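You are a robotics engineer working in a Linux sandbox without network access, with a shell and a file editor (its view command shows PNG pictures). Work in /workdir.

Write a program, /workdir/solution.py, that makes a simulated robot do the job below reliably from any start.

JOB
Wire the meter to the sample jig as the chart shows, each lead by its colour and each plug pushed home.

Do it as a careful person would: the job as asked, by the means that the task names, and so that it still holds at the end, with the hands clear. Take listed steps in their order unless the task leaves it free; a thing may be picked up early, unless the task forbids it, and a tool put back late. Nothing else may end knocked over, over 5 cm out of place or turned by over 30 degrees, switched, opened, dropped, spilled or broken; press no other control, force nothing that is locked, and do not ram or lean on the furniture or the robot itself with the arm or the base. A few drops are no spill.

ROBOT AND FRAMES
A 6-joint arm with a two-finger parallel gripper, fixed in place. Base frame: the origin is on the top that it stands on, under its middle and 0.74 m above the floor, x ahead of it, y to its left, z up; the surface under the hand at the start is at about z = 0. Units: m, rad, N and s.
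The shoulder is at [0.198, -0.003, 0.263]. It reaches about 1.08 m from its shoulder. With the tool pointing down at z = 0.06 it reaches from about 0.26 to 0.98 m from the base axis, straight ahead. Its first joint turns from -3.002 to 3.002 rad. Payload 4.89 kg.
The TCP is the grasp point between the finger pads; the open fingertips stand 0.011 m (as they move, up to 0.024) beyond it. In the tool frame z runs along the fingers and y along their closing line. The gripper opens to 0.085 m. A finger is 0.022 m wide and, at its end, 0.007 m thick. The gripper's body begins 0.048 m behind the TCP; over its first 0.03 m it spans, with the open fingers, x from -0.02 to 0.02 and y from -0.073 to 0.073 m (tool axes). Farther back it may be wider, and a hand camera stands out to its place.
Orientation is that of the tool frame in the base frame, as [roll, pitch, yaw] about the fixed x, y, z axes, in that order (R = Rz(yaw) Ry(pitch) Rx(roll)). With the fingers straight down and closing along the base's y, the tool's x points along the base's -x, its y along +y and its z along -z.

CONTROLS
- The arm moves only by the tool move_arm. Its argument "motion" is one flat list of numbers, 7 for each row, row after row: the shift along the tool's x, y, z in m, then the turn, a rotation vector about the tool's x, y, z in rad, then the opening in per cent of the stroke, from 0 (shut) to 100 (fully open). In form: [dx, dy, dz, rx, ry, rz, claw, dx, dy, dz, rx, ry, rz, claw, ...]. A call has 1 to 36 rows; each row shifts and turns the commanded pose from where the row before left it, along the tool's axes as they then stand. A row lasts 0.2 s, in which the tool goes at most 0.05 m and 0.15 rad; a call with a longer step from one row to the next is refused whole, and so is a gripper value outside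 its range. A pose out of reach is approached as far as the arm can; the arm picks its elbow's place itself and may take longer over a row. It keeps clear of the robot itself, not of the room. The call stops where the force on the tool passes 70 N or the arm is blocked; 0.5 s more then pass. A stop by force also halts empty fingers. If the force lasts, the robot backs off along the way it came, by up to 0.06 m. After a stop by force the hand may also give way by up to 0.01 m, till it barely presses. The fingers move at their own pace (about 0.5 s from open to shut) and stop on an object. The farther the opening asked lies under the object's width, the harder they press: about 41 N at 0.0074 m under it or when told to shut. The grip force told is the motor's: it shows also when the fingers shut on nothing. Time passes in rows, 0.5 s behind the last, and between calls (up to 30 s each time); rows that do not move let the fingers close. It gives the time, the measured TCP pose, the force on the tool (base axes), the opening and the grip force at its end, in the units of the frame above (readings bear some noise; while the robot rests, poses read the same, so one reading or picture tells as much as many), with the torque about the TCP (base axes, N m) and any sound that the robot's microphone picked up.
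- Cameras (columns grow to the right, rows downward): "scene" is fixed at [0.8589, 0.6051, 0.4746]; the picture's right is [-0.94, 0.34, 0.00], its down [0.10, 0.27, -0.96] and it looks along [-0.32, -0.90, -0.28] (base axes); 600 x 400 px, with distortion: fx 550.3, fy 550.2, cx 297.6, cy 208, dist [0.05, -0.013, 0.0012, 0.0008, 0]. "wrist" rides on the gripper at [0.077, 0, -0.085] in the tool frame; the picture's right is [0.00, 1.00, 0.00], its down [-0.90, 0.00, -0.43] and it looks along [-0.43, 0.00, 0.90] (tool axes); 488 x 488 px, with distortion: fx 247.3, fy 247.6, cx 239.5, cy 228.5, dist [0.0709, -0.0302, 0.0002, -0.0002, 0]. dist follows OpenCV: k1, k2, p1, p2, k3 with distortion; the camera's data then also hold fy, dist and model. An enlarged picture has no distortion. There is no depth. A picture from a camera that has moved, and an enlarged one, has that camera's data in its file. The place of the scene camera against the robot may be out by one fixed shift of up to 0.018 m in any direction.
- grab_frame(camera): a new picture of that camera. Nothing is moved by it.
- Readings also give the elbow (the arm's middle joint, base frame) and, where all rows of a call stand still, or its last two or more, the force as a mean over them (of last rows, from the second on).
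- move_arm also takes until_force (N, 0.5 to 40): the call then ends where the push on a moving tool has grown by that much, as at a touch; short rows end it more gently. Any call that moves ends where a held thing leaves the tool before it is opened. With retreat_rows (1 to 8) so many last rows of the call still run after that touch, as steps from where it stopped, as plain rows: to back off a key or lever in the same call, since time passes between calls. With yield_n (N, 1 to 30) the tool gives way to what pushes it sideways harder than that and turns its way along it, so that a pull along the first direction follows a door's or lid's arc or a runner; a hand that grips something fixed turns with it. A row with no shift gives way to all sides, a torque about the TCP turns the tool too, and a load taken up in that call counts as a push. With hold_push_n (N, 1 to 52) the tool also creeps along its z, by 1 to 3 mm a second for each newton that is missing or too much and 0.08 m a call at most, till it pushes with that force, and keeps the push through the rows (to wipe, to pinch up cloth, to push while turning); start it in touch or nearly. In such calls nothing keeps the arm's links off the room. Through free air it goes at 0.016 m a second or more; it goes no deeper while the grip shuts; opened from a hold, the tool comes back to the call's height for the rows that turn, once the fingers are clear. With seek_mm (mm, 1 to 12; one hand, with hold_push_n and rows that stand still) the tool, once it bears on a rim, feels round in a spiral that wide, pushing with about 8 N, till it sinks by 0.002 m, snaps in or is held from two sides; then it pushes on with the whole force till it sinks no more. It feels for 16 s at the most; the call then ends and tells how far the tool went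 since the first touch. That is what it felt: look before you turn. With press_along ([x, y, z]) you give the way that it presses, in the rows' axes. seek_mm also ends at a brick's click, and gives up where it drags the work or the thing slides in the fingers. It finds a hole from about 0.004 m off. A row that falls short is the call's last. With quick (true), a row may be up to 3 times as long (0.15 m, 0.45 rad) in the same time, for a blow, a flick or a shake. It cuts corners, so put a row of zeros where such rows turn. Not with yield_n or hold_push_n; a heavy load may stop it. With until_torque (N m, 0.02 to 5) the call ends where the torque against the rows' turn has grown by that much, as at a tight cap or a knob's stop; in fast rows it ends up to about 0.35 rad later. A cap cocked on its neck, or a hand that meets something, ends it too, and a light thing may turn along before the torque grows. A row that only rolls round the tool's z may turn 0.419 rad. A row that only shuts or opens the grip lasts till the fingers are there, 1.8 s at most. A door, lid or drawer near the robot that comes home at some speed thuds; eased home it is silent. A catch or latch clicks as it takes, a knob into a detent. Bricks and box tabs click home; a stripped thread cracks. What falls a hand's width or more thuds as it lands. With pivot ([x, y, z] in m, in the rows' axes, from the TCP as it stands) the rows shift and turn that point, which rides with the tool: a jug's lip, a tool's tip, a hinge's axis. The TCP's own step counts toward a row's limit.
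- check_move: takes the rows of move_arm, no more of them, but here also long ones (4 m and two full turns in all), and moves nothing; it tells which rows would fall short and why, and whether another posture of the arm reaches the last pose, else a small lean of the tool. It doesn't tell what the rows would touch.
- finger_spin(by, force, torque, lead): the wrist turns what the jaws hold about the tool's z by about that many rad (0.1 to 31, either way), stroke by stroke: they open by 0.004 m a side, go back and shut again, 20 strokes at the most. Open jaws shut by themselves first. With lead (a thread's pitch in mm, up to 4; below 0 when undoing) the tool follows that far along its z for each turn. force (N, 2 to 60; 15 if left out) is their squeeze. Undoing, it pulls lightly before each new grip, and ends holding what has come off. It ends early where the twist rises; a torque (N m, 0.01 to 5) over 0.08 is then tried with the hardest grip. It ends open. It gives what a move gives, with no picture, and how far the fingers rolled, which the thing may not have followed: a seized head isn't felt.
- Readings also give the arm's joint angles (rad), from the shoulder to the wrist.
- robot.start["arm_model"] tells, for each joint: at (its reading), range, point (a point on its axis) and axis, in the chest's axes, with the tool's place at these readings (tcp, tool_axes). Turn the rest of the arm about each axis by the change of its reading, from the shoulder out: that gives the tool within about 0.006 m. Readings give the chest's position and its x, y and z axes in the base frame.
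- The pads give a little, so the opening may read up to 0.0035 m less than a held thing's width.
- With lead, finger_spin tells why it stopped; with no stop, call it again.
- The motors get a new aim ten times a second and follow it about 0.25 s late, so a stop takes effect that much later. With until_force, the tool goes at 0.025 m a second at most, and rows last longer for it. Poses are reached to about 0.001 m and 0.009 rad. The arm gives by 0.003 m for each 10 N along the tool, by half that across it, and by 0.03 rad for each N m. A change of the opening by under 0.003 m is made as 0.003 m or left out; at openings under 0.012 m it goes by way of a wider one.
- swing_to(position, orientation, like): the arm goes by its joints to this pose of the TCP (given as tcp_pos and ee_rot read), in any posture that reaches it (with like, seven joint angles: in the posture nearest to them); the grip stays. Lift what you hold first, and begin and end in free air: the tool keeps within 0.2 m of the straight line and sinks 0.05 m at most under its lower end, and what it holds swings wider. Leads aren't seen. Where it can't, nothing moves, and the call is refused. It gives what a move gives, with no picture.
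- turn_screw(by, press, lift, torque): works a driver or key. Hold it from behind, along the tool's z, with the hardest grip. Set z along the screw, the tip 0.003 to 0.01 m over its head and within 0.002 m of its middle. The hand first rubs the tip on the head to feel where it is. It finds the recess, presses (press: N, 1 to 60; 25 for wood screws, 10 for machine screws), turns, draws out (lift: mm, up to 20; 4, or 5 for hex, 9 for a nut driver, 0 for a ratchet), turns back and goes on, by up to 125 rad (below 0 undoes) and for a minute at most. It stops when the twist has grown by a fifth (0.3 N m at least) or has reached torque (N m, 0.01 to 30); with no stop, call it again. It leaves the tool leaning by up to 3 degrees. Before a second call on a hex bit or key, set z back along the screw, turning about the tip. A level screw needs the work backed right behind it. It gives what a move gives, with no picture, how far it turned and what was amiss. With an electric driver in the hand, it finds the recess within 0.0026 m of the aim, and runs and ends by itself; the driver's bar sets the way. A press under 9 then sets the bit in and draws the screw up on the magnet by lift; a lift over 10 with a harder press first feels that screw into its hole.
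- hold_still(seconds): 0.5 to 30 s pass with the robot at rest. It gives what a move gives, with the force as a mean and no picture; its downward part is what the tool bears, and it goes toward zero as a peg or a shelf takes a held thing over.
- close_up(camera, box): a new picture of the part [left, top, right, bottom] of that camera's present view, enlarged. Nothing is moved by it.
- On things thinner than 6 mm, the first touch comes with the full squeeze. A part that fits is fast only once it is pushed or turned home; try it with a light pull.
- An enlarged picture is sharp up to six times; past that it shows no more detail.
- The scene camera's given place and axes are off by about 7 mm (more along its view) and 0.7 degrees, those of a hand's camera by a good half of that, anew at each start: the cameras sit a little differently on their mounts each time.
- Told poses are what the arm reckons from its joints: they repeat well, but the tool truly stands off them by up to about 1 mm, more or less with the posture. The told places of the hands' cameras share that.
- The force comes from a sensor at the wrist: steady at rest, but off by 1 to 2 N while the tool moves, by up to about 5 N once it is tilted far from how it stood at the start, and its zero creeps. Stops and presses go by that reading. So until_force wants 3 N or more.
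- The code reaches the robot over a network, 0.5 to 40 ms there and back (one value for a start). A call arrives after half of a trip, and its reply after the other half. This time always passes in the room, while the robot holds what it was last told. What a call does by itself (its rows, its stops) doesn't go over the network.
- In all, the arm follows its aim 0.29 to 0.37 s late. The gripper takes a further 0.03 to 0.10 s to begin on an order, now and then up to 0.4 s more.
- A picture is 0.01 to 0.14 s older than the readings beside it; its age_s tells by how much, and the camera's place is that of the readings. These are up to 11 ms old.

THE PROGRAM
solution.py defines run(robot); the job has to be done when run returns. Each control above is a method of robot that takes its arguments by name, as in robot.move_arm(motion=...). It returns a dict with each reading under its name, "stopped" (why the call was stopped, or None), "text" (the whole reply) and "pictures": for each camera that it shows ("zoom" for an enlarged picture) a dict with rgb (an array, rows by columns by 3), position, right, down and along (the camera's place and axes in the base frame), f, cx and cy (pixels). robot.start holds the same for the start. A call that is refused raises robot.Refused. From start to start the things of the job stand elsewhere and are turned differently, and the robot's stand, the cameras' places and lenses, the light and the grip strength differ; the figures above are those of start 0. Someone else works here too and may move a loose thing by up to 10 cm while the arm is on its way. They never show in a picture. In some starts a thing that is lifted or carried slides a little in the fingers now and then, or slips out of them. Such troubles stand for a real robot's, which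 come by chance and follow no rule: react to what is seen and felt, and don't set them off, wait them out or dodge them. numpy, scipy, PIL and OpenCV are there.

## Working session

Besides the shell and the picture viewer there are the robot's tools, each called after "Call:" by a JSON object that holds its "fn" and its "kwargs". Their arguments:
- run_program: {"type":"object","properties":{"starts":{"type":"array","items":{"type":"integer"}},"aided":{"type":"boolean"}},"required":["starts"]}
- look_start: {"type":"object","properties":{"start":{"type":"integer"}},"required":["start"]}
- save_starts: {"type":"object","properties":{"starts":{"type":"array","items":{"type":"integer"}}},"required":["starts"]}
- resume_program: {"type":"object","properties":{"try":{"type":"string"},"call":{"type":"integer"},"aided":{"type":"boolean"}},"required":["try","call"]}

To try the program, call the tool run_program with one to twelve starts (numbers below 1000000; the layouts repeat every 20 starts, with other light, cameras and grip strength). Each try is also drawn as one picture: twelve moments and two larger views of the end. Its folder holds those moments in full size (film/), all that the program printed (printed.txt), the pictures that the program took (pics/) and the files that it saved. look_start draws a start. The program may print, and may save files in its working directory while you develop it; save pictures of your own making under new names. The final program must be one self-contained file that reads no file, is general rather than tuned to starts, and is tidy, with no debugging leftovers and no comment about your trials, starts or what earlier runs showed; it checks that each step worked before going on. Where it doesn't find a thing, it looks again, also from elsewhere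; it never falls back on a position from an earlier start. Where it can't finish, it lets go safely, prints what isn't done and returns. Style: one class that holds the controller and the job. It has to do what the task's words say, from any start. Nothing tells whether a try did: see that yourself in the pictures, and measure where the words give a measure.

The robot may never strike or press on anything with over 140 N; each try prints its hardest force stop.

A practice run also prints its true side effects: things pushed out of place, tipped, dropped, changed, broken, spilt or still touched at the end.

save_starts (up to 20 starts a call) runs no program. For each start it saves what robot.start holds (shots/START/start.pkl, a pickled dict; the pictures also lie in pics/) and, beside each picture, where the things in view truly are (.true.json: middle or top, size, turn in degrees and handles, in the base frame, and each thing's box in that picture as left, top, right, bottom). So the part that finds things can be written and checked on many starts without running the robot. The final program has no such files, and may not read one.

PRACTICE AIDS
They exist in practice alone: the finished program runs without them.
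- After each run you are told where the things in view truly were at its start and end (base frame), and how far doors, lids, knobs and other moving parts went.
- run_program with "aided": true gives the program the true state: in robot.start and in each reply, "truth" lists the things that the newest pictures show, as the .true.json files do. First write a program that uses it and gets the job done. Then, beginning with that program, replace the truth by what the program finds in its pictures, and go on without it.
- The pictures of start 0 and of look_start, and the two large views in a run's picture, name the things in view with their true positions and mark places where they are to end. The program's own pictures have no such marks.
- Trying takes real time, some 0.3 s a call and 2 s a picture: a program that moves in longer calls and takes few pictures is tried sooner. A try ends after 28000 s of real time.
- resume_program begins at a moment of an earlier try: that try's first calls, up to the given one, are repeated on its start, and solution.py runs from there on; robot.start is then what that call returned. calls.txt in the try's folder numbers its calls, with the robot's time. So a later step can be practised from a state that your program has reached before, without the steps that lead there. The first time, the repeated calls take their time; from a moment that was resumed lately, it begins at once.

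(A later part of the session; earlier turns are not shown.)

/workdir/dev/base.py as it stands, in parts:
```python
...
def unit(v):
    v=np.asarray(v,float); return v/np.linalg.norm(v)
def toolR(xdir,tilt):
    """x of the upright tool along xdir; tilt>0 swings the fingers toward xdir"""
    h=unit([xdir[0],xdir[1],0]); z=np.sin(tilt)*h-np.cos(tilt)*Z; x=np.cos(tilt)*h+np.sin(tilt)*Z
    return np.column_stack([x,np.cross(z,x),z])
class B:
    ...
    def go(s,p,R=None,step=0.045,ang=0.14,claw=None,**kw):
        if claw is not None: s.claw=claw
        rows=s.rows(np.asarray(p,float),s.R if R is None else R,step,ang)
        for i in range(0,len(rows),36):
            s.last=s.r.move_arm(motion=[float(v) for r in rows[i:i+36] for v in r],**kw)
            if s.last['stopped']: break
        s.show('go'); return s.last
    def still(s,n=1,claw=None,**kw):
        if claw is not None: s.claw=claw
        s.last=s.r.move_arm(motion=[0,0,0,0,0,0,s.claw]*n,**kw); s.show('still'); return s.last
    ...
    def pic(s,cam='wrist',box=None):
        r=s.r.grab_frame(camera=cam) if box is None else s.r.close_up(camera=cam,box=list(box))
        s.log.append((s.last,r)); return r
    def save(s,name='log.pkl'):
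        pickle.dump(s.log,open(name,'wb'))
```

```bash
cd /workdir; ls -R runs/002_start0; cut -c1-600 runs/002_start0/printed.txt | head -12; cat runs/002_start0/calls.txt | cut -c1-200; cat > dev/mo.py <<'E'
import sys,cv2,numpy as np
out,n=sys.argv[1],int(sys.argv[2]); fs=sys.argv[3:]
ims=[cv2.imread(f) for f in fs]
h=max(i.shape[0] for i in ims); w=max(i.shape[1] for i in ims)
L=[]
for f,i in zip(fs,ims):
    c=np.zeros((h,w,3),np.uint8); c[:i.shape[0],:i.shape[1]]=i
    cv2.putText(c,f.split('/')[-1][:-4],(4,16),0,0.5,(255,0,255),1); L.append(c)
while len(L)%n: L.append(np.zeros((h,w,3),np.uint8))
cv2.imwrite(out,np.vstack([np.hstack(L[k:k+n]) for k in range(0,len(L),n)]))
E
python3 dev/mo.py view/a.png 4 runs/002_start0/pics/*.png
```

```text
runs/002_start0:
calls.txt
film
film.png
log.pkl
pics
printed.txt
solution.py

runs/002_start0/film:
00_0s.png
01_0s.png
02_0s.png
03_6s.png
04_6s.png
05_6s.png
06_6s.png
07_6s.png
08_6s.png
09_9s.png
10_9s.png
11_9s.png

runs/002_start0/pics:
000_scene.json
000_scene.png
000_wrist.json
000_wrist.png
003_wrist.json
003_wrist.png
004_zoom.json
004_zoom.png
007_wrist.json
007_wrist.png
008_zoom.json
008_zoom.png
010_wrist.json
010_wrist.png
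012_wrist.json
012_wrist.png
013_zoom.json
013_zoom.png
014_zoom.json
014_zoom.png
015_zoom.json
015_zoom.png
/workdir/runs/002_start0 ['.link', 'solution.py', 'printed.txt', 'pics'] True ['Refused', 'start']
go time_s: 1.7 | tcp_pos: [0.4008, -0.4493, 0.3299] | ee_rot: [-3.141, -0.003, 3.141] | wrist_force: [-0.7, -0.1, 0.0] | moment: [0.01, -0.1, 0.0] | gripper_width: 0.0851 | finger_force: 0.0 | joint angles: [-1.161, 0.171, 0.0, 1.684, 1.852, 1.574, -1.161] | elbow: [0.0951, -0.0629, 0.6821] | joints allow a turn about the tool's z of: [4.189, -1.745] | chest position: [0.0, -0.0, 0.263] | chest axes: [[1.0, 0.0001, 0.0], [-0.0001, 1.0, 0.0], [0.0, 0.0, 1.0]]
{'stopped': None, 'text': "time_s: 1.7\ntcp_pos: [0.4008, -0.4493, 0.3299]\nee_rot: [-3.141, -0.003, 3.141]\nwrist_force: [-0.7, -0.1, 0.0]\nmoment: [0.01, -0.1, 0.0]\ngripper_width: 0.0851\nfinger_force: 0.0\njoint angles: [-1.161, 0.171, 0.0, 1.684, 1.852, 1.574, -1.161]\nelbow: [0.0951, -0.0629, 0.6821]\njoints allow a turn about the tool's z of: [4.189, -1.745]\nchest position: [0.0, -0.0, 0.263]\nchest axes: [[1.0, 0.0001, 0.0], [-0.0001, 1.0, 0.0], [0.0, 0.0, 1.0]]", 'time_s': 1.7, 'tcp_pos': [0.4008, -0.4493, 0.3299], 'ee_rot': [-3.141, -0.003, 3.141], 'wrist_force': [-0.7, -0.1, 0.0], 
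go time_s: 3.6 | tcp_pos: [0.3299, -0.6007, 0.1598] | ee_rot: [3.137, 0.298, -3.138] | wrist_force: [-0.3, 0.2, -0.5] | moment: [-0.02, -0.05, -0.02] | gripper_width: 0.0851 | finger_force: 0.0 | joint angles: [-1.464, 0.522, 0.0, 1.717, 2.265, 1.274, -1.464] | elbow: [0.089, -0.2102, 0.631] | joints allow a turn about the tool's z of: [4.363, -1.571] | chest position: [0.0, -0.0, 0.263] | chest axes: [[1.0, -0.0001, 0.0], [0.0001, 1.0, 0.0], [0.0, 0.0, 1.0]]
{'stopped': None, 'text': 'taken', 'taken': '', 'truth': [{'name': 'red lead', 'centre': [0.548, -0.596, 0.003], 'corners': [[0.549, -0.838, 0.006], [0.549, -0.838, 0.006], [0.546, -0.354, 0.006], [0.546, -0.354, 0.006]], 'top_z': 0.007}, {'name': 'red plug', 'centre': [0.549, -0.864, 0.007], 'size': [0.013, 0.013, 0.056], 'yaw': -9.0, 'tilt': 90, 'foot_top_z': [0.0, 0.013]}, {'name': 'red plug', 'centre': [0.546, -0.328, 0.007], 'size': [0.013, 0.013, 0.056], 'yaw': -135.0, 'tilt': 90, 'foot_top_z': [0.0, 0.013]}, {'name': 'yellow lead', 'centre': [0.572, -0.501, 0.003], 'corners': [[0.573, -
{'position': array([ 0.2314, -0.602 ,  0.2165]), 'right': array([-0.0044,  1.    ,  0.004 ]), 'down': array([7.36e-01, 5.00e-04, 6.77e-01]), 'along': array([ 0.6769,  0.006 , -0.736 ]), 'f': 676.4, 'cx': 242.5, 'cy': 213.3, 'age_s': 0.055, 'rgb': (488, 488, 3)}
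go time_s: 5.7 | tcp_pos: [0.3316, -0.3296, 0.1589] | ee_rot: [-3.139, 0.306, 3.139] | wrist_force: [-0.5, -0.7, -1.0] | moment: [0.1, -0.11, 0.02] | gripper_width: 0.0851 | finger_force: 0.1 | joint angles: [-1.382, 0.031, 0.0, 2.429, 2.524, 1.272, -1.37] | elbow: [0.0689, -0.0119, 0.688] | joints allow a turn about the tool's z of: [4.363, -1.571] | chest position: [0.0, -0.0, 0.263] | chest axes: [[1.0, 0.0001, 0.0], [-0.0001, 1.0, 0.0], [0.0, 0.0, 1.0]]
{'stopped': None, 'text': 'taken', 'taken': '', 'truth': [{'name': 'red lead', 'centre': [0.548, -0.596, 0.003], 'corners': [[0.549, -0.838, 0.006], [0.549, -0.838, 0.006], [0.546, -0.354, 0.006], [0.546, -0.354, 0.006]], 'top_z': 0.007}, {'name': 'red plug', 'centre': [0.549, -0.864, 0.007], 'size': [0.013, 0.013, 0.056], 'yaw': -9.0, 'tilt': 90, 'foot_top_z': [0.0, 0.013]}, {'name': 'red plug', 'centre': [0.546, -0.328, 0.007], 'size': [0.013, 0.013, 0.056], 'yaw': -135.0, 'tilt': 90, 'foot_top_z': [0.0, 0.013]}, {'name': 'yellow lead', 'centre': [0.572, -0.501, 0.003], 'corners': [[0.573, -
{'position': array([ 0.2327, -0.3296,  0.2152]), 'right': array([ 0.0029,  1.    , -0.0034]), 'down': array([7.316e-01, 1.000e-04, 6.817e-01]), 'along': array([ 0.6817, -0.0045, -0.7316]), 'f': 676.4, 'cx': 242.5, 'cy': 213.3, 'age_s': 0.039, 'rgb': (488, 488, 3)}
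go time_s: 7.3 | tcp_pos: [0.3995, -0.4508, 0.2509] | ee_rot: [3.14, 0.3, 3.14] | wrist_force: [-0.9, 0.3, -1.2] | moment: [-0.05, -0.18, -0.04] | gripper_width: 0.0851 | finger_force: 0.1 | joint angles: [-1.293, 0.176, 0.0, 1.951, 2.213, 1.283, -1.279] | elbow: [0.087, -0.07, 0.681] | joints allow a turn about the tool's z of: [4.189, -1.745] | chest position: [0.0, -0.0, 0.263] | chest axes: [[1.0, 0.0, 0.0], [0.0, 1.0, 0.0], [0.0, 0.0, 1.0]]
go time_s: 9.4 | tcp_pos: [0.4196, -0.2196, 0.0791] | ee_rot: [-3.136, 0.299, 3.14] | wrist_force: [-0.6, -0.4, -0.7] | moment: [0.08, -0.12, 0.0] | gripper_width: 0.0851 | finger_force: 0.0 | joint angles: [-1.028, 0.297, 0.0, 2.552, 3.011, 1.319, -1.005] | elbow: [0.1299, -0.103, 0.67] | joints allow a turn about the tool's z of: [4.014, -1.92] | chest position: [0.0, -0.0, 0.263] | chest axes: [[1.0, 0.0, 0.0], [0.0, 1.0, 0.0], [0.0, 0.0, 1.0]]
12.579670190811157
1 1.7 s move_arm
2 3.6 s move_arm
3 3.6 s grab_frame
4 3.6 s close_up
5 5.7 s move_arm
6 5.7 s grab_frame
7 5.8 s close_up
8 7.3 s move_arm
9 7.3 s grab_frame
10 9.4 s move_arm
11 9.4 s grab_frame
12 9.4 s close_up
13 9.4 s close_up
14 9.4 s close_up
```

View /workdir/view/a.png

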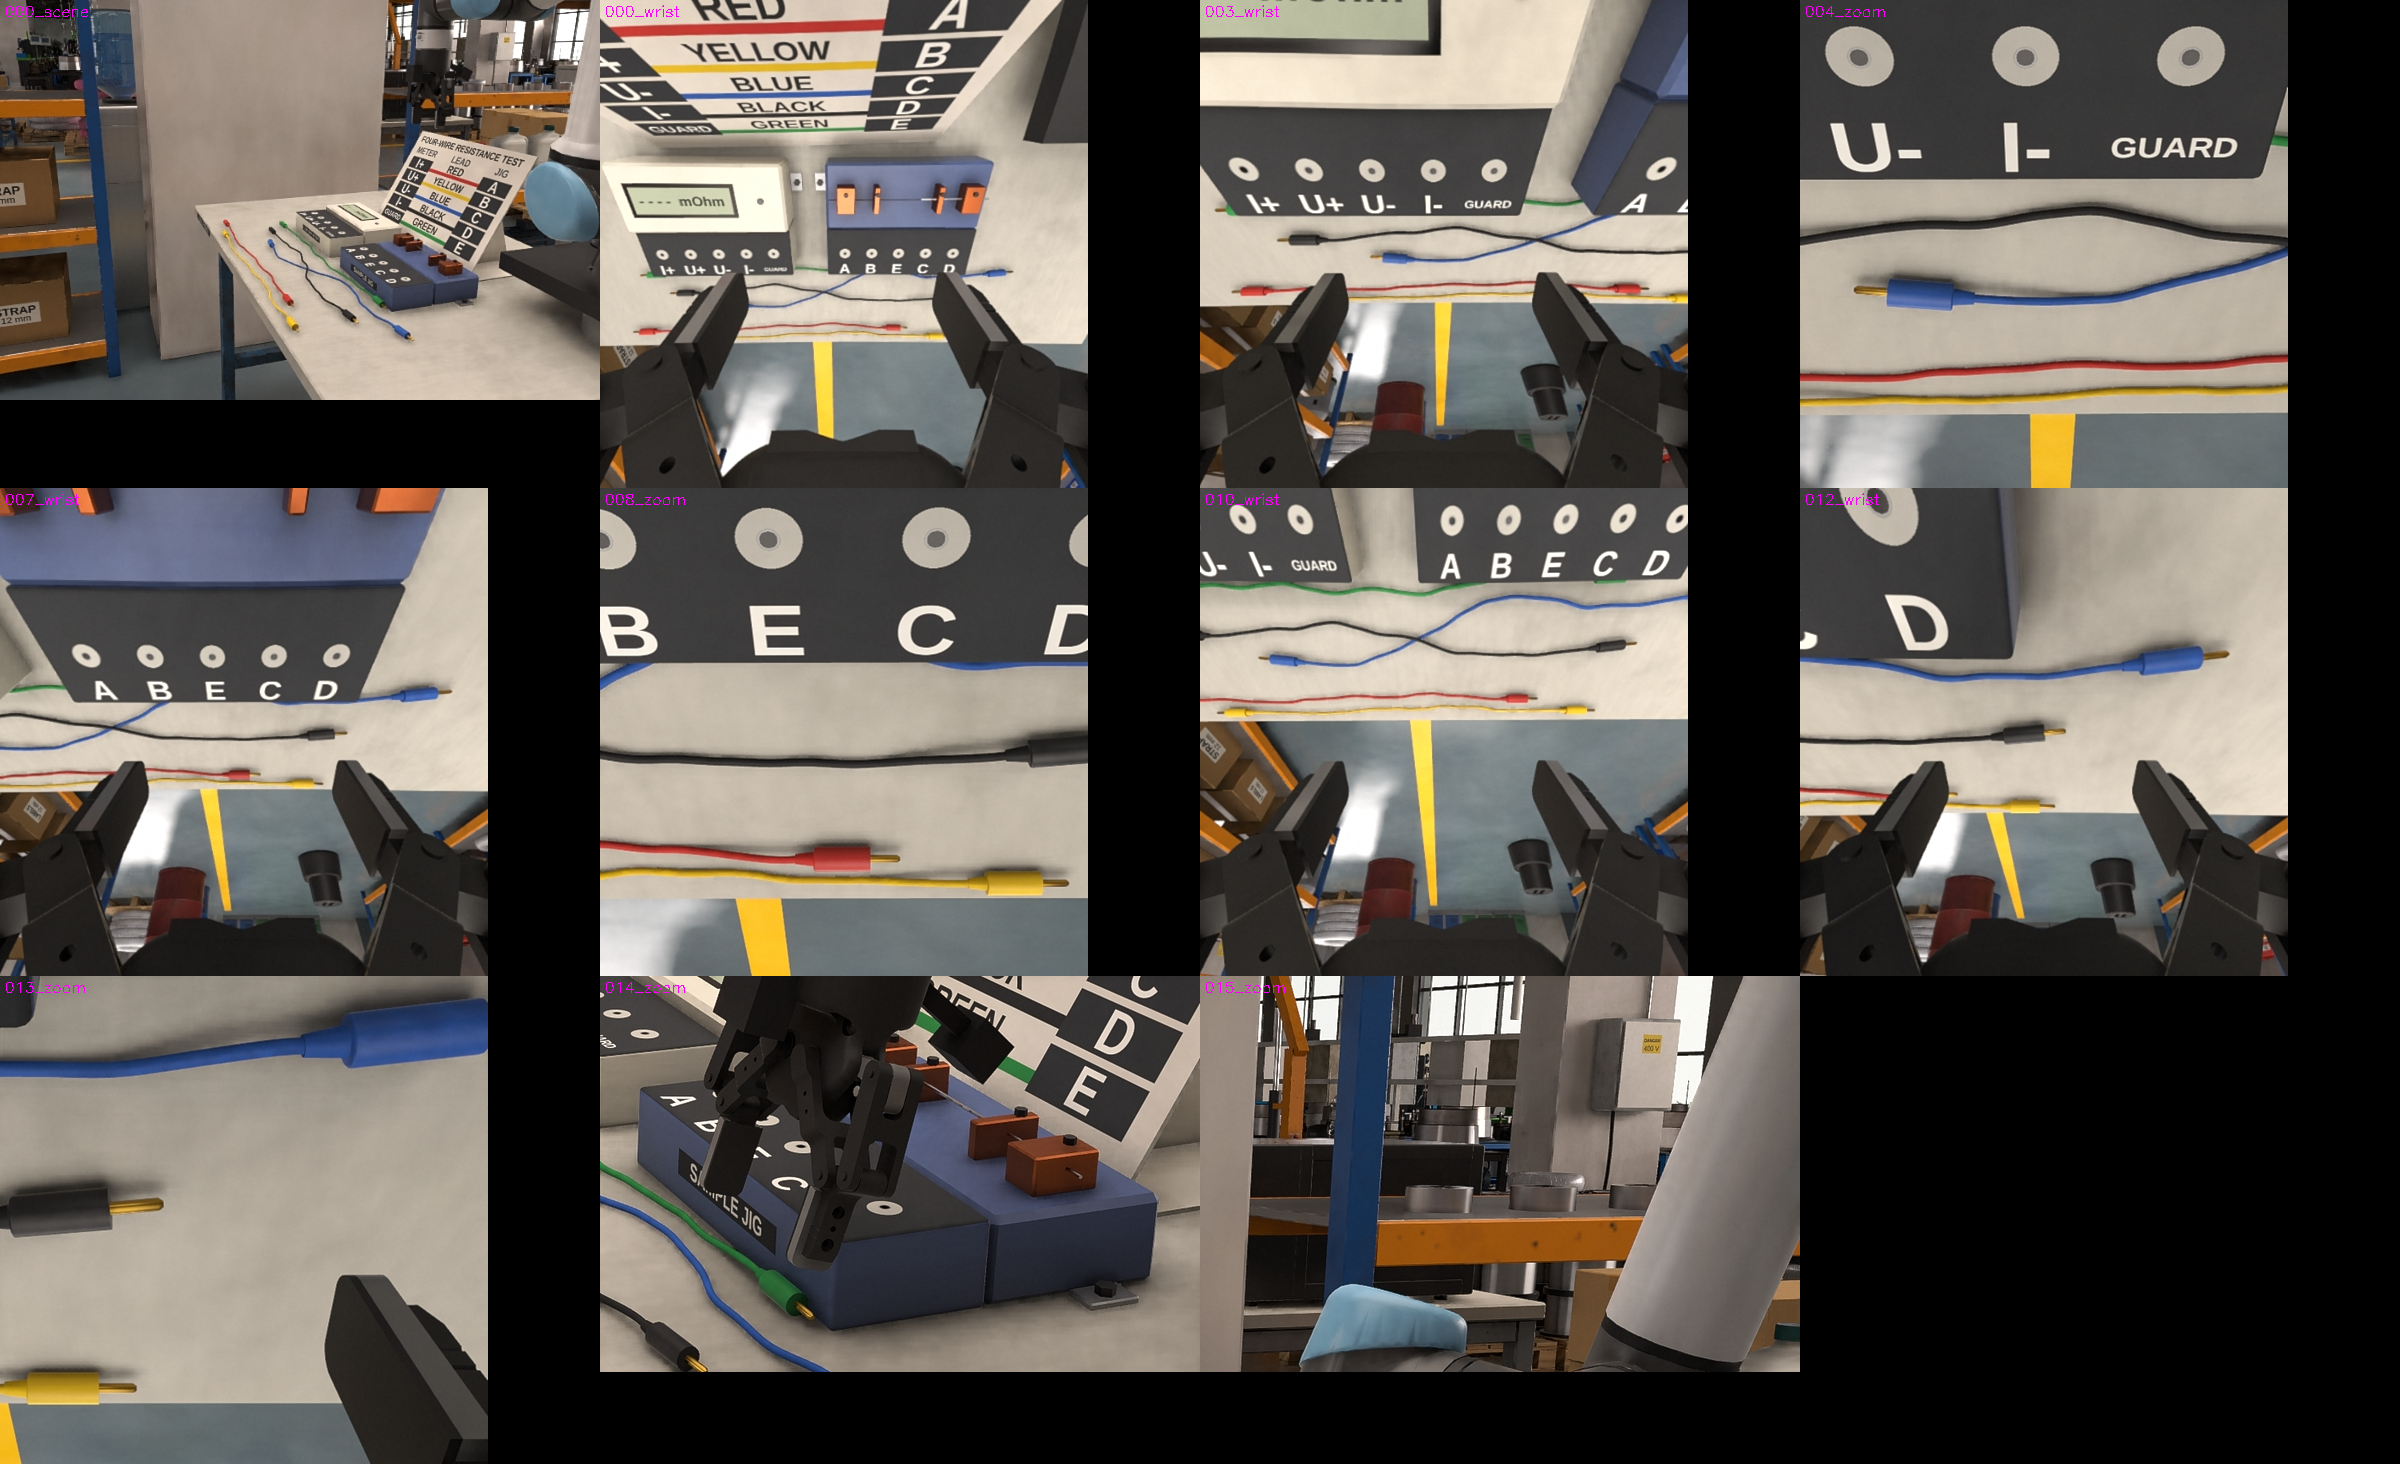

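```bash
cd /workdir; cat > dev/geo.py <<'E'
import numpy as np, cv2, pickle, json
def load(run,name):
    d=json.load(open(f'{run}/pics/{name}.json')); d['rgb']=cv2.imread(f'{run}/pics/{name}.png')[...,::-1].copy(); return d
def ray(p,uv):
    K=np.array([[p['f'],0,p['cx']],[0,p.get('fy',p['f']),p['cy']],[0,0,1]])
    n=cv2.undistortPoints(np.array(uv,float).reshape(-1,1,2),K,np.array(p.get('dist',[0]*5),float)).reshape(-1,2)
    return np.c_[n,np.ones(len(n))]@np.array([p['right'],p['down'],p['along']])
def onz(p,uv,z):
    r=ray(p,uv); o=np.array(p['position']); return o+r*((z-o[2])/r[:,2])[:,None]
def proj(p,X):
    c=(np.array(X,float).reshape(-1,3)-np.array(p['position']))@np.array([p['right'],p['down'],p['along']]).T
    K=np.array([[p['f'],0,p['cx']],[0,p.get('fy',p['f']),p['cy']],[0,0,1]])
    return cv2.projectPoints(c,np.zeros(3),np.zeros(3),K,np.array(p.get('dist',[0]*5),float))[0].reshape(-1,2)
def tri(obs):
    A=np.zeros((3,3));b=np.zeros(3)
    for p,uv in obs:
        d=ray(p,[uv])[0]; d/=np.linalg.norm(d); M=np.eye(3)-np.outer(d,d); A+=M; b+=M@np.array(p['position'])
    return np.linalg.solve(A,b)
def ortho(p,x0,x1,y0,y1,z,res):
    xs=np.arange(x0,x1,res); ys=np.arange(y0,y1,res)
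    X,Y=np.meshgrid(xs,ys,indexing='ij'); uv=proj(p,np.c_[X.ravel(),Y.ravel(),np.full(X.size,z)]).reshape(*X.shape,2).astype('f')
    return cv2.remap(p['rgb'],uv[...,0],uv[...,1],cv2.INTER_CUBIC)
E
cat > /tmp/t.py <<'E'
import sys; sys.path.insert(0,'dev')
from geo import *
R='runs/002_start0'
a,b,c,d=[load(R,n) for n in ['000_wrist','003_wrist','007_wrist','010_wrist']]
print(tri([(a,(173,254)),(b,(294,170)),(d,(100,32))]))
print(tri([(a,(245,254)),(b,(461,169)),(c,(86,168)),(d,(252,33))]))
print(tri([(a,(349,254)),(c,(336,168)),(d,(479,31))]))
print(tri([(a,(62,254)),(b,(43,169))]))
z=load(R,'013_zoom')
print(onz(z,[(162,229),(109,231),(10,238)],0.0065))
print(onz(z,[(136,412),(99,412),(27,412),(0,412)],0.0065))
print(onz(z,[(302,70),(347,64)],0.0065))
z=load(R,'008_zoom'); print(onz(z,[(135,50),(203,50),(169,50),(336,50),(156,50),(181,50)],0.05))
print(onz(c,[(8,100),(404,100),(75,213),(358,213)],0.05))
print(onz(b,[(352,110),(318,214)],0.05))
print(onz(a,[(37,233),(190,233),(52,274),(190,274),(2,165),(187,165),(229,165),(393,165),(228,274),(366,274)],0.05))
E
python3 /tmp/t.py
```

```text
[ 0.32441269 -0.56101066  0.05385042]
[ 0.32494327 -0.44087043  0.05272904]
[ 0.32415715 -0.26417312  0.05474581]
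[ 0.32402422 -0.74051479  0.05417773]
[[ 0.45506191 -0.20153236  0.0065    ]
 [ 0.45597989 -0.21761023  0.0065    ]
 [ 0.45917544 -0.24812069  0.0065    ]]
[[ 0.56777994 -0.20505115  0.0065    ]
 [ 0.56789002 -0.22089683  0.0065    ]
 [ 0.56810462 -0.25178742  0.0065    ]
 [ 0.56818522 -0.26339042  0.0065    ]]
[[ 0.39965214 -0.17141529  0.0065    ]
 [ 0.39799434 -0.16100052  0.0065    ]]
[[ 0.3257754  -0.35974893  0.05      ]
 [ 0.32579364 -0.34120141  0.05      ]
 [ 0.32578452 -0.3504734   0.05      ]
 [ 0.32582929 -0.30496551  0.05      ]
 [ 0.32578103 -0.35401951  0.05      ]
 [ 0.32578774 -0.34720053  0.05      ]]
[[ 0.28118913 -0.46937581  0.05      ]
 [ 0.28111955 -0.23157061  0.05      ]
 [ 0.36867635 -0.46972834  0.05      ]
 [ 0.36850416 -0.23000342  0.05      ]]
[[ 0.28395135 -0.53058893  0.05      ]
 [ 0.3676532  -0.53281351  0.05      ]]
[[ 0.28792298 -0.77084112  0.05      ]
 [ 0.28822527 -0.53069475  0.05      ]
 [ 0.36671797 -0.77259963  0.05      ]
 [ 0.36921072 -0.53747852  0.05      ]
 [ 0.18182224 -0.78157244  0.05      ]
 [ 0.17909096 -0.52526866  0.05      ]
 [ 0.17884801 -0.46495501  0.05      ]
 [ 0.18062288 -0.23258882  0.05      ]
 [ 0.36946529 -0.47028909  0.05      ]
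 [ 0.36798857 -0.22905318  0.05      ]]
```

```bash
cd /workdir; cat > dev/kin.py <<'E'
import numpy as np
from scipy.spatial.transform import Rotation as Rot
def rod(a,t):
    K=np.array([[0,-a[2],a[1]],[a[2],0,-a[0]],[-a[1],a[0],0]]); return np.eye(3)+np.sin(t)*K+(1-np.cos(t))*K@K
class Arm:
    def __init__(s,start):
        m=start['arm_model']; k=[i for i,a in enumerate(m['axis']) if np.linalg.norm(a)>0.5]; s.k=k
        c=np.array(start['chest position']); A=np.array(start['chest axes'])
        s.q0=np.array(m['at'])[k]; s.lim=np.array(m['range'])[k]
        s.pt=np.array(m['point'])[k]@A+c; s.ax=np.array(m['axis'])[k]@A; s.ax/=np.linalg.norm(s.ax,axis=1)[:,None]
        s.p0=np.array(start['tcp_pos']); s.R0=Rot.from_euler('xyz',start['ee_rot']).as_matrix()
    def fk(s,q):
        R=np.eye(3); t=np.zeros(3); P=[];A=[]
        for i in range(6):
            P.append(R@s.pt[i]+t); A.append(R@s.ax[i])
            r=rod(s.ax[i],q[i]-s.q0[i]); t=t+R@(s.pt[i]-r@s.pt[i]); R=R@r
        return R@s.p0+t,R@s.R0,np.array(P),np.array(A)
    def ik(s,p,R,q):
        q=np.array(q,float)
        for _ in range(80):
            p1,R1,P,A=s.fk(q); e=np.r_[p-p1,Rot.from_matrix(R@R1.T).as_rotvec()*0.3]
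            if np.linalg.norm(e)<1e-4: return q
            J=np.vstack([np.cross(A,p1-P).T,A.T*0.3]); d=J.T@np.linalg.solve(J@J.T+1e-4*np.eye(6),e)
            q+=d*min(1,0.3/np.abs(d).max())
        return None
E
cat > /tmp/t.py <<'E'
import sys; sys.path.insert(0,'dev')
from kin import *; from base import *
np.set_printoptions(precision=2,suppress=True,linewidth=150)
s=pickle.load(open('shots/0/start.pkl','rb')); a=Arm(s)
def path(p,yaw,tilt):
    q=a.q0.copy()
    for t in np.linspace(0,1,12):
        y=np.pi+(yaw-np.pi)*t
        q=a.ik(a.p0+(np.array(p)-a.p0)*t,toolR([np.cos(y),np.sin(y)],tilt*t),q)
        if q is None: return None
    return q
for name,ps,yaw,tilt in [('pickM',[(0.4,-0.85,.02),(0.6,-0.87,.02),(0.45,-0.6,.02),(0.6,-0.6,0.02)],1.5*np.pi,0.785),('pickJ',[(0.4,-0.3,.02),(0.6,-0.3,.02),(0.4,-0.05,.02),(0.6,-0.05,0.02)],0.5*np.pi,0.785),
   ('behind',[(0.32,-0.74,.08),(0.32,-0.56,.08),(0.32,-0.44,.08),(0.32,-0.26,.08)],np.pi,-0.785),('front',[(0.32,-0.74,.08),(0.32,-0.56,.08),(0.32,-0.44,.08),(0.32,-0.26,.08)],2*np.pi,-0.785)]:
    for p in ps:
        q=path(p,yaw,tilt); print(name,p,q, None if q is None else a.fk(q)[2][3:].ravel())
E
python3 /tmp/t.py
```

```text
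pickM (0.4, -0.85, 0.02) [-1.28  1.24  1.13  3.13  1.77 -2.94] [ 0.26 -0.65  0.12  0.38 -0.61  0.12  0.4  -0.75  0.12]
pickM (0.6, -0.87, 0.02) [-1.07  1.61  0.27  2.6   1.92 -2.77] [ 0.45 -0.69  0.13  0.56 -0.63  0.13  0.6  -0.77  0.12]
pickM (0.45, -0.6, 0.02) [-1.07  0.99  1.8   3.52  1.92 -2.77] [ 0.3  -0.42  0.13  0.41 -0.36  0.13  0.45 -0.5   0.12]
pickM (0.6, -0.6, 0.02) [-0.87  1.1   1.45  3.2   2.05 -2.6 ] [ 0.45 -0.45  0.13  0.55 -0.37  0.13  0.6  -0.5   0.12]
pickJ (0.4, -0.3, 0.02) [-1.18  0.71  1.85  1.81  1.3   0.28] [ 0.25 -0.45  0.26  0.37 -0.4   0.26  0.4  -0.4   0.12]
pickJ (0.6, -0.3, 0.02) [-0.91  0.92  1.4   1.65  1.12  0.51] [ 0.45 -0.49  0.25  0.55 -0.41  0.25  0.6  -0.4   0.12]
pickJ (0.4, -0.05, 0.02) [-0.91  0.51  2.38  2.23  1.12  0.5 ] [ 0.25 -0.24  0.25  0.35 -0.16  0.25  0.4  -0.15  0.12]
pickJ (0.6, -0.05, 0.02) [-0.62  0.73  1.88  2.09  0.96  0.78] [ 0.46 -0.27  0.24  0.53 -0.17  0.24  0.6  -0.15  0.12]
behind (0.32, -0.74, 0.08) [-1.63  0.93  1.37  2.23  0.79 -1.66] [ 0.03 -0.63  0.26  0.15 -0.64  0.26  0.22 -0.74  0.18]
behind (0.32, -0.56, 0.08) [-1.65  0.65  1.97  2.54  0.79 -1.69] [ 0.03 -0.45  0.26  0.16 -0.46  0.26  0.22 -0.56  0.18]
behind (0.32, -0.44, 0.08) [-1.67  0.51  2.32  2.72  0.79 -1.72] [ 0.03 -0.33  0.26  0.16 -0.34  0.26  0.22 -0.44  0.18]
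behind (0.32, -0.26, 0.08) [-1.75  0.36  2.8   2.98  0.8  -1.82] [ 0.04 -0.14  0.27  0.17 -0.16  0.27  0.22 -0.26  0.18]
front (0.32, -0.74, 0.08) [-1.2   1.16  0.8   1.61  2.29 -4.21] [ 0.34 -0.7   0.29  0.46 -0.65  0.29  0.42 -0.74  0.18]
front (0.32, -0.56, 0.08) [-1.11  0.82  1.48  1.88  2.25 -4.1 ] [ 0.34 -0.54  0.29  0.45 -0.48  0.29  0.42 -0.56  0.18]
front (0.32, -0.44, 0.08) [-1.01  0.66  1.78  1.96  2.22 -3.99] [ 0.34 -0.43  0.3   0.44 -0.36  0.3   0.42 -0.44  0.18]
front (0.32, -0.26, 0.08) [-0.81  0.48  2.11  1.98  2.11 -3.78] [ 0.34 -0.29  0.31  0.43 -0.2   0.31  0.42 -0.26  0.18]
```

```bash
cd /workdir; cat > dev/rings.py <<'E'
import numpy as np, cv2
from scipy import ndimage
def project(pic,X):
    c=(np.asarray(X,float)-pic['position'])@np.array([pic['right'],pic['down'],pic['along']]).T
    d=np.maximum(c[...,2],1e-6); x,y=c[...,0]/d,c[...,1]/d
    k1,k2,p1,p2,k3=pic.get('dist',np.zeros(5)); r2=x*x+y*y; q=np.minimum(r2,2.3)
    s=1+q*(k1+q*(k2+q*k3))
    return np.stack([pic['cx']+pic['f']*(x*s+2*p1*x*y+p2*(q+2*x*x)),pic['cy']+pic.get('fy',pic['f'])*(y*s+p1*(q+2*y*y)+2*p2*x*y)],-1)
def sample(pic,X,img=None):
    uv=np.clip(project(pic,X),-1e4,1e4).astype('f')
    return cv2.remap(pic['rgb'] if img is None else img,uv[...,0],uv[...,1],cv2.INTER_LINEAR)
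def grid(c,hw,res,z):
    a=np.arange(-hw,hw+res/2,res); X,Y=np.meshgrid(c[0]+a,c[1]+a,indexing='ij'); return np.dstack([X,Y,np.full_like(X,z)])
def find_rings(pic,c,hw,z=0.054,thr=0.6):
    G=grid(c,hw,0.001,z); g=sample(pic,G).astype('f').min(2)
    a=np.arange(-16,17); r=np.hypot(*np.meshgrid(a,a)); T=cv2.GaussianBlur(((r<9)*(1-0.6*(r<3.3))).astype('f'),(0,0),1.2)
    s=cv2.matchTemplate(g,T,cv2.TM_CCOEFF_NORMED); s=np.pad(s,16)
    pk=np.argwhere((s==ndimage.maximum_filter(s,15))&(s>thr))
    return G[pk[:,0],pk[:,1]],s[pk[:,0],pk[:,1]]
def fit_ring(pic,c):
    c=np.array(c,float); g=pic['rgb'].astype('f').mean(2)
    an=np.linspace(0,2*np.pi,72,endpoint=False); d=np.c_[np.cos(an),np.sin(an),0*an]; rr=np.arange(0.0055,0.0135,0.0001)
    for _ in range(3):
        P=sample(pic,c+d[:,None]*rr[None,:,None],g); hi=np.median(P[:,:8]); lo=np.median(P[:,-8:])
        if hi<lo*1.5+10: return None
        r=rr[0]+np.clip(((P-lo)/(hi-lo)-0.25)*2,0,1).sum(1)*0.0001
        A=np.c_[d[:,:2],np.ones(72)]; w=np.ones(72)
        for _ in range(4):
            x=np.linalg.lstsq(A*w[:,None],r*w,rcond=None)[0]; e=r-A@x; w=1/(1+(e/0.0003)**2)
        c[:2]+=x[:2]
    return c,x[2],np.percentile(np.abs(e),85)
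E
cat > /tmp/t.py <<'E'
import sys; sys.path.insert(0,'dev')
from rings import *; import pickle
np.set_printoptions(precision=3,suppress=True,linewidth=200)
for i in range(20):
    s=pickle.load(open(f'shots/{i}/start.pkl','rb')); print(i,s['joint angles'])
    for cam in ['wrist','scene']:
        P,sc=find_rings(s['pictures'][cam],(0.4,-0.4),0.6,thr=0.75)
        o=np.argsort(P[:,1]); print('  ',cam,' '.join('%.3f,%.3f(%.2f)'%(*P[k,:2],sc[k]) for k in o)[:220])
E
python3 /tmp/t.py
```

```text
0 [-1.593, -0.066, 0.0, 1.937, 1.871, 1.571, -1.593]
   wrist 0.325,-0.741(0.98) 0.325,-0.696(0.99) 0.325,-0.651(0.99) 0.325,-0.606(0.99) 0.324,-0.561(0.99) 0.324,-0.441(0.99) 0.324,-0.396(0.99) 0.324,-0.352(0.99) 0.323,-0.307(0.99) 0.353,-0.263(0.83) 0.323,-0.262(0.99)
   scene 0.353,-0.683(0.91) 0.352,-0.641(0.90) 0.352,-0.598(0.90) 0.351,-0.556(0.91) 0.350,-0.514(0.93) 0.378,-0.402(0.85) 0.349,-0.401(0.94) 0.378,-0.359(0.86) 0.348,-0.358(0.96) 0.377,-0.317(0.85) 0.348,-0.315(0.95) 0.376,-0.27
1 [-1.0, 0.255, 0.0, 1.752, 2.007, 1.571, -1.002]
   wrist 0.377,-0.601(0.96) 0.377,-0.556(0.98) 0.377,-0.511(0.98) 0.376,-0.391(0.98) 0.407,-0.346(0.75) 0.376,-0.345(0.98) 0.375,-0.300(0.97) 0.375,-0.255(0.98) 0.375,-0.210(0.97)
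   scene 0.354,-0.720(0.89) 0.355,-0.672(0.91) 0.356,-0.625(0.91) 0.357,-0.578(0.92) 0.358,-0.530(0.92) 0.392,-0.405(0.85) 0.360,-0.404(0.93) 0.393,-0.358(0.85) 0.361,-0.357(0.95) 0.361,-0.311(0.94) 0.392,-0.311(0.80) 0.363,-0.26
2 [-1.386, 0.138, 0.0, 1.805, 1.944, 1.571, -1.386]
   wrist 0.371,-0.687(0.96) 0.371,-0.643(0.96) 0.371,-0.600(0.97) 0.371,-0.556(0.97) 0.371,-0.513(0.97) 0.217,-0.461(0.76) 0.371,-0.397(0.95) 0.372,-0.353(0.96) 0.372,-0.309(0.96) 0.372,-0.266(0.96) 0.372,-0.222(0.96)
   scene 0.376,-0.799(0.76) 0.421,-0.671(0.76) 0.393,-0.668(0.96) 0.392,-0.625(0.95) 0.391,-0.581(0.95) 0.391,-0.538(0.96) 0.390,-0.494(0.97) 0.419,-0.378(0.76) 0.388,-0.377(0.98) 0.418,-0.334(0.82) 0.388,-0.333(0.98) 0.387,-0.28
3 [-0.733, -0.089, 0.0, 1.943, 1.854, 1.571, -0.733]
   wrist 0.315,-0.292(0.76) 0.315,-0.160(0.78)
   scene 0.291,-0.630(0.96) 0.291,-0.585(0.92) 0.290,-0.541(0.95) 0.290,-0.497(0.97) 0.290,-0.452(0.95) 0.321,-0.335(0.78) 0.289,-0.334(0.97) 0.289,-0.290(0.97) 0.321,-0.290(0.81) 0.289,-0.245(0.98) 0.135,-0.205(0.76) 0.289,-0.20
4 [-0.567, 0.01, 0.0, 1.854, 1.864, 1.571, -0.567]
   wrist 0.363,-0.387(0.76) 0.364,-0.255(0.75)
   scene 0.329,-0.756(0.90) 0.329,-0.711(0.91) 0.330,-0.664(0.94) 0.330,-0.619(0.95) 0.330,-0.573(0.94) 0.331,-0.451(0.97) 0.331,-0.405(0.97) 0.362,-0.405(0.77) 0.331,-0.359(0.96) 0.331,-0.314(0.97) 0.331,-0.268(0.96) 0.363,-0.26
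5 [-1.597, 0.178, 0.0, 1.742, 1.922, 1.571, -1.597]
   wrist 0.376,-0.644(0.98) 0.376,-0.600(0.98) 0.376,-0.556(0.99) 0.376,-0.512(0.99) 0.375,-0.308(0.98) 0.375,-0.264(0.99) 0.375,-0.220(0.98)
   scene -0.006,-0.916(0.75) 0.376,-0.686(0.93) 0.376,-0.642(0.92) 0.377,-0.597(0.94) 0.376,-0.553(0.95) 0.377,-0.508(0.94) 0.408,-0.390(0.81) 0.377,-0.388(0.96) 0.409,-0.344(0.87) 0.378,-0.343(0.97) 0.409,-0.300(0.80) 0.378,-0.2
6 [-0.527, -0.058, 0.0, 1.913, 1.854, 1.571, -0.527]
   wrist 0.379,-0.289(0.97) 0.378,-0.244(0.98) 0.378,-0.199(0.97) 0.378,-0.155(0.98) 0.378,-0.110(0.98)
   scene 0.386,-0.586(0.87) 0.385,-0.542(0.86) 0.385,-0.498(0.87) 0.384,-0.455(0.89) 0.383,-0.410(0.90) 0.412,-0.292(0.84) 0.381,-0.292(0.92) 0.381,-0.248(0.91) 0.411,-0.248(0.82) 0.411,-0.204(0.80) 0.380,-0.204(0.94) 0.379,-0.16
7 [-1.573, -0.017, 0.0, 1.972, 1.955, 1.571, -1.571]
   wrist 0.269,-0.683(0.97) 0.268,-0.639(0.97) 0.268,-0.596(0.97) 0.268,-0.552(0.98) 0.268,-0.508(0.97) 0.268,-0.392(0.98) 0.299,-0.349(0.76) 0.268,-0.348(0.98) 0.268,-0.305(0.97) 0.268,-0.261(0.97) 0.268,-0.217(0.96)
   scene 0.266,-0.706(0.90) 0.267,-0.659(0.89) 0.268,-0.613(0.92) 0.299,-0.571(0.75) 0.269,-0.566(0.93) 0.270,-0.520(0.90) 0.303,-0.398(0.80) 0.272,-0.397(0.95) 0.304,-0.352(0.82) 0.272,-0.351(0.95) 0.273,-0.305(0.95) 0.274,-0.25
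8 [-0.888, -0.019, 0.0, 1.988, 1.97, 1.571, -0.888]
   wrist 
   scene 0.828,-0.901(0.79) 0.273,-0.743(0.93) 0.273,-0.699(0.92) 0.273,-0.654(0.94) 0.273,-0.609(0.94) 0.273,-0.565(0.96) 0.303,-0.447(0.81) 0.272,-0.446(0.96) 0.304,-0.401(0.85) 0.272,-0.401(0.97) 0.272,-0.356(0.98) 0.303,-0.31
9 [-1.861, 0.059, 0.0, 1.963, 2.023, 1.571, -1.861]
   wrist 0.326,-0.651(0.99) 0.326,-0.606(0.99) 0.326,-0.561(0.99) 0.327,-0.442(0.98) 0.327,-0.397(0.98) 0.359,-0.397(0.78) 0.327,-0.351(0.98)
   scene 0.332,-0.732(0.96) 0.332,-0.687(0.94) 0.332,-0.641(0.96) 0.333,-0.595(0.97) 0.333,-0.549(0.96) 0.334,-0.428(0.97) 0.366,-0.428(0.77) 0.366,-0.383(0.77) 0.334,-0.381(0.95) 0.368,-0.338(0.76) 0.335,-0.336(0.94) 0.335,-0.29
10 [-1.955, 0.211, 0.0, 1.74, 1.95, 1.571, -1.955]
   wrist 0.281,-0.693(0.99) 0.280,-0.647(0.98) 0.279,-0.602(0.98) 0.279,-0.557(0.98) 0.278,-0.513(0.98) 0.276,-0.394(0.97) 0.273,-0.260(0.84) 0.274,-0.217(0.98) 0.303,-0.217(0.79)
   scene 0.264,-0.696(0.91) 0.265,-0.650(0.94) 0.265,-0.605(0.93) 0.265,-0.560(0.95) 0.265,-0.515(0.95) 0.298,-0.395(0.78) 0.267,-0.394(0.96) 0.267,-0.349(0.95) 0.299,-0.349(0.82) 0.267,-0.304(0.96) 0.297,-0.304(0.79) 0.267,-0.25
11 [-1.698, 0.208, 0.0, 1.768, 1.977, 1.573, -1.698]
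   wrist 0.276,-0.736(0.93) 0.275,-0.690(0.75) 0.275,-0.648(0.99) 0.275,-0.604(0.99) 0.275,-0.560(0.99) 0.273,-0.443(0.98) 0.273,-0.355(0.98) 0.272,-0.312(0.98) 0.272,-0.268(0.99)
   scene 0.777,-0.757(0.76) 0.277,-0.754(0.88) 0.277,-0.708(0.89) 0.276,-0.663(0.89) 0.306,-0.620(0.77) 0.276,-0.616(0.89) 0.276,-0.570(0.89) 0.275,-0.447(0.93) 0.307,-0.447(0.82) 0.306,-0.402(0.83) 0.274,-0.401(0.93) 0.306,-0.35
12 [-0.84, 0.124, 0.0, 1.869, 1.993, 1.571, -0.838]
   wrist 0.360,-0.213(0.77)
   scene 0.346,-0.674(0.91) 0.346,-0.629(0.91) 0.346,-0.585(0.92) 0.345,-0.541(0.93) 0.345,-0.497(0.92) 0.375,-0.380(0.85) 0.345,-0.378(0.94) 0.375,-0.335(0.86) 0.344,-0.334(0.96) 0.375,-0.291(0.80) 0.344,-0.290(0.97) 0.344,-0.24
13 [-1.756, 0.328, 0.0, 1.527, 1.855, 1.571, -1.756]
   wrist 0.275,-0.643(0.97) 0.275,-0.599(0.97) 0.275,-0.554(0.97) 0.275,-0.510(0.97) 0.274,-0.349(0.97) 0.305,-0.305(0.82) 0.274,-0.304(0.97) 0.304,-0.261(0.76) 0.274,-0.260(0.97)
   scene 0.275,-0.653(0.90) 0.275,-0.607(0.91) 0.275,-0.561(0.91) 0.275,-0.515(0.92) 0.275,-0.470(0.92) 0.307,-0.348(0.84) 0.276,-0.347(0.94) 0.275,-0.303(0.94) 0.307,-0.302(0.84) 0.307,-0.258(0.83) 0.276,-0.256(0.93) 0.121,-0.22
14 [-0.895, -0.049, 0.0, 1.918, 1.871, 1.573, -0.895]
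   wrist 0.375,-0.555(0.96) 0.375,-0.510(0.98) 0.375,-0.390(0.98) 0.375,-0.344(0.99) 0.375,-0.299(0.99) 0.375,-0.253(0.98) 0.375,-0.208(0.99)
   scene 0.381,-0.676(0.95) 0.380,-0.631(0.95) 0.380,-0.587(0.95) 0.379,-0.543(0.96) 0.379,-0.498(0.96) 0.409,-0.380(0.82) 0.378,-0.379(0.97) 0.377,-0.335(0.98) 0.409,-0.335(0.86) 0.407,-0.291(0.77) 0.376,-0.290(0.97) 0.407,-0.24
15 [-0.621, -0.307, 0.0, 2.068, 1.763, 1.567, -0.623]
   wrist 0.376,-0.379(0.99) 0.376,-0.335(0.99) 0.406,-0.335(0.77) 0.376,-0.291(0.99) 0.376,-0.247(0.99) 0.406,-0.203(0.77) 0.376,-0.202(0.99)
   scene 0.380,-0.702(0.96) 0.380,-0.657(0.96) 0.381,-0.612(0.97) 0.381,-0.567(0.98) 0.382,-0.523(0.97) 0.415,-0.405(0.77) 0.383,-0.404(0.94) 0.414,-0.361(0.79) 0.384,-0.360(0.95) 0.384,-0.315(0.94) 0.385,-0.271(0.95) 0.416,-0.22
16 [-0.443, 0.096, 0.0, 1.93, 2.028, 1.571, -0.443]
   wrist 
   scene 0.383,-0.683(0.97) 0.382,-0.636(0.97) 0.382,-0.590(0.98) 0.382,-0.544(0.96) 0.381,-0.497(0.95) 0.380,-0.373(0.95) 0.412,-0.372(0.83) 0.412,-0.327(0.80) 0.380,-0.326(0.93) 0.380,-0.279(0.90) 0.379,-0.231(0.93) 0.379,-0.18
17 [-1.189, 0.075, 0.0, 1.726, 1.801, 1.571, -1.19]
   wrist 0.372,-0.586(0.99) 0.372,-0.542(0.99) 0.372,-0.497(0.98) 0.373,-0.453(0.98) 0.373,-0.409(0.99) 0.373,-0.292(0.99) 0.373,-0.247(0.99) 0.373,-0.203(0.99) 0.373,-0.159(0.98) 0.373,-0.114(0.98)
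   scene 0.367,-0.581(0.93) 0.367,-0.537(0.93) 0.367,-0.491(0.95) 0.368,-0.446(0.96) 0.368,-0.401(0.92) 0.369,-0.281(0.96) 0.400,-0.281(0.78) 0.369,-0.236(0.98) 0.400,-0.236(0.83) 0.369,-0.191(0.97) 0.369,-0.146(0.96) 0.401,-0.10
18 [-1.688, 0.309, 0.0, 1.532, 1.841, 1.571, -1.688]
   wrist 0.325,-0.744(0.99) 0.325,-0.699(0.99) 0.325,-0.655(0.99) 0.325,-0.610(0.99) 0.325,-0.566(0.99) 0.325,-0.402(0.97) 0.325,-0.357(0.98) 0.324,-0.313(0.98) 0.324,-0.268(0.98)
   scene 0.316,-0.748(0.93) 0.316,-0.702(0.93) 0.317,-0.655(0.92) 0.317,-0.610(0.94) 0.317,-0.564(0.95) 0.318,-0.442(0.96) 0.350,-0.442(0.81) 0.318,-0.396(0.95) 0.350,-0.396(0.85) 0.350,-0.351(0.76) 0.319,-0.350(0.96) 0.319,-0.30
19 [-0.4, 0.063, 0.0, 1.972, 2.033, 1.573, -0.403]
   wrist 0.691,-0.224(0.92) 0.660,-0.193(0.99) 0.628,-0.161(0.99) 0.544,-0.077(0.98) 0.512,-0.046(0.97) 0.535,-0.024(0.77) 0.481,-0.014(0.97) 0.449,0.018(0.98) 0.417,0.050(0.98)
   scene 0.757,-0.303(0.92) 0.725,-0.270(0.93) 0.693,-0.237(0.92) 0.661,-0.203(0.95) 0.629,-0.171(0.93) 0.544,-0.083(0.95) 0.568,-0.063(0.83) 0.513,-0.051(0.95) 0.536,-0.030(0.84) 0.481,-0.018(0.96) 0.505,0.003(0.77) 0.449,0.015(
```

```bash
cd /workdir; cat >> dev/rings.py <<'E'
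from scipy.optimize import least_squares
from scipy.spatial.transform import Rotation as Rot
def find_row(pic):
    P,sc=find_rings(pic,(0.4,-0.3),0.8,thr=0.85); P=P[:,:2]
    best=None
    for i in range(len(P)):
        for j in range(len(P)):
            d=P[j]-P[i]; L=np.linalg.norm(d)
            if not 0.42<L<0.54: continue
            Q=P[i]+np.outer(np.array([0,45,90,135,180,300,345,390,435,480])/480,d)
            D=np.linalg.norm(Q[:,None]-P[None],axis=2); k=D.argmin(1); m=D.min(1)<0.007
            s=sc[k[m]].sum()
            if d[1]>0 and (best is None or s>best[0]): best=(s,Q)
    return np.c_[best[1],np.full(10,0.054)]
def fix(pic,tool,cal):
    R=tool; r=R@Rot.from_rotvec(cal[3:]).as_matrix()@R.T
    return dict(pic,position=pic['position']+R@cal[:3],right=r@pic['right'],down=r@pic['down'],along=r@pic['along'])
def ba(obs,S):
    def res(x):
        X=x[6:].reshape(-1,3); e=[]
        for pic,R,k,uv in obs:
            p=fix(pic,R,x[:6]); e.append(((project(p,X[k])-uv)*np.linalg.norm(X[k]-p['position'],axis=1)[:,None]/p['f']).ravel()/0.0003)
        return np.r_[np.concatenate(e),x[:3]/0.004,x[3:6]/0.008,((X-S)/0.05).ravel()]
    r=least_squares(res,np.r_[np.zeros(6),S.ravel()],x_scale=0.001)
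    return r.x[:6],r.x[6:].reshape(-1,3),r
E
cat > dev/e2.py <<'E'
CAMP=np.array([0.077,0,-0.085]); CAMA=unit([-0.43,0,0.9])
def run(robot):
    np.set_printoptions(precision=4,suppress=True,linewidth=200)
    b=B(robot); b.show=lambda t:None
    S=find_row(robot.start['pictures']['scene']); print(S)
    u=unit(S[9]-S[0]); v=np.cross(u,Z)
    b.go(np.r_[b.p[:2],0.36]); b.go(S[4:6].mean(0)+0.2*v+0.3*Z)
    obs=[]
    for k,yaw,tilt in [(2,0,0.2),(2,0,-0.5),(2,0.9,0.2),(2,-0.9,0.3),(7,-1.2,0.3),(7,0,-0.5),(7,0,0.6),(7,1.0,0.2)]:
        R=toolR(Rot.from_rotvec(yaw*Z).apply(-v),tilt)
        b.go(S[k]-R@(CAMP+0.24*CAMA+[0.02,0,0]),R); b.still(3); print(b.last['joint angles'],b.last['stopped'])
        uv=project(b.r.grab_frame(camera='wrist')['pictures']['wrist'],S[k])
        pic=b.pic('wrist',[uv[0]-120,max(0,uv[1]-120),uv[0]+120,max(0,uv[1]-120)+240])['pictures']['zoom']
    b.log.append(S); b.save()
E
cat dev/base.py dev/rings.py dev/e2.py > solution.py
```

```text
(no output)
```

Call:
{"fn": "run_program", "kwargs": {"starts": [15]}}

```text
start 15: the program ran to its end; ended at 34 s after 34 calls; force stops 0; side effects: none; picture: runs/003_start15/film.png
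truly, at the start (base frame, m): red lead middle [0.576, -0.354, 0.003]; red plug middle [0.588, -0.622, 0.007], turned -6.0 degrees; red plug middle [0.564, -0.086, 0.007], turned -113.0 degrees; yellow lead middle [0.555, -0.435, 0.003]; yellow plug middle [0.555, -0.703, 0.006], turned -1.0 degrees; yellow plug middle [0.555, -0.167, 0.006], turned -179.0 degrees; blue lead middle [0.521, -0.45, 0.003]; blue plug middle [0.521, -0.718, 0.006], turned -1.0 degrees; blue plug middle [0.521, -0.182, 0.006], turned -179.0 degrees; black lead middle [0.488, -0.435, 0.003]; black plug middle [0.488, -0.703, 0.007], turned -174.0 degrees; black plug middle [0.488, -0.167, 0.007], turned -177.0 degrees; green lead middle [0.456, -0.477, 0.003]; green plug middle [0.453, -0.745, 0.007], turned -177.0 degrees; green plug middle [0.458, -0.209, 0.007], turned -36.0 degrees
truly, at the end (base frame, m): red lead middle [0.576, -0.354, 0.003]; red plug middle [0.588, -0.622, 0.007], turned -6.0 degrees; red plug middle [0.564, -0.086, 0.007], turned -113.0 degrees; yellow lead middle [0.555, -0.435, 0.003]; yellow plug middle [0.555, -0.703, 0.006], turned -1.0 degrees; yellow plug middle [0.555, -0.167, 0.006], turned -179.0 degrees; blue lead middle [0.521, -0.45, 0.003]; blue plug middle [0.521, -0.718, 0.006], turned -1.0 degrees; blue plug middle [0.521, -0.182, 0.006], turned -179.0 degrees; black lead middle [0.488, -0.435, 0.003]; black plug middle [0.488, -0.703, 0.007], turned -174.0 degrees; black plug middle [0.488, -0.167, 0.007], turned -177.0 degrees; green lead middle [0.456, -0.477, 0.003]; green plug middle [0.453, -0.745, 0.007], turned -177.0 degrees; green plug middle [0.458, -0.209, 0.007], turned -36.0 degrees; wiring chart middle [0.079, -0.448, 0.133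], turned 79.0 degrees
[[ 0.38   -0.702   0.054 ]
 [ 0.3805 -0.6575  0.054 ]
 [ 0.3809 -0.6129  0.054 ]
 [ 0.3814 -0.5684  0.054 ]
 [ 0.3819 -0.5239  0.054 ]
 [ 0.3831 -0.4051  0.054 ]
 [ 0.3836 -0.3606  0.054 ]
 [ 0.3841 -0.3161  0.054 ]
 [ 0.3845 -0.2715  0.054 ]
 [ 0.385  -0.227   0.054 ]]
[-1.192, 0.658, 0.0, 1.361, 1.946, 1.756, -1.173] None
[-1.567, 0.524, 0.0, 1.751, 2.281, 1.072, -1.555] None
[-1.197, 0.557, 0.0, 1.585, 2.243, 1.744, -2.091] None
[-1.234, 0.826, 0.0, 1.033, 1.571, 1.665, -0.314] None
[-1.1, 0.284, 0.0, 1.909, 1.892, 1.539, 0.103] None
[-1.553, -0.056, 0.0, 2.541, 2.505, 1.07, -1.532] None
[-0.757, 0.476, 0.0, 1.723, 1.74, 1.967, -0.654] None
[-0.93, 0.098, 0.0, 2.238, 2.403, 1.758, -1.925] None
```

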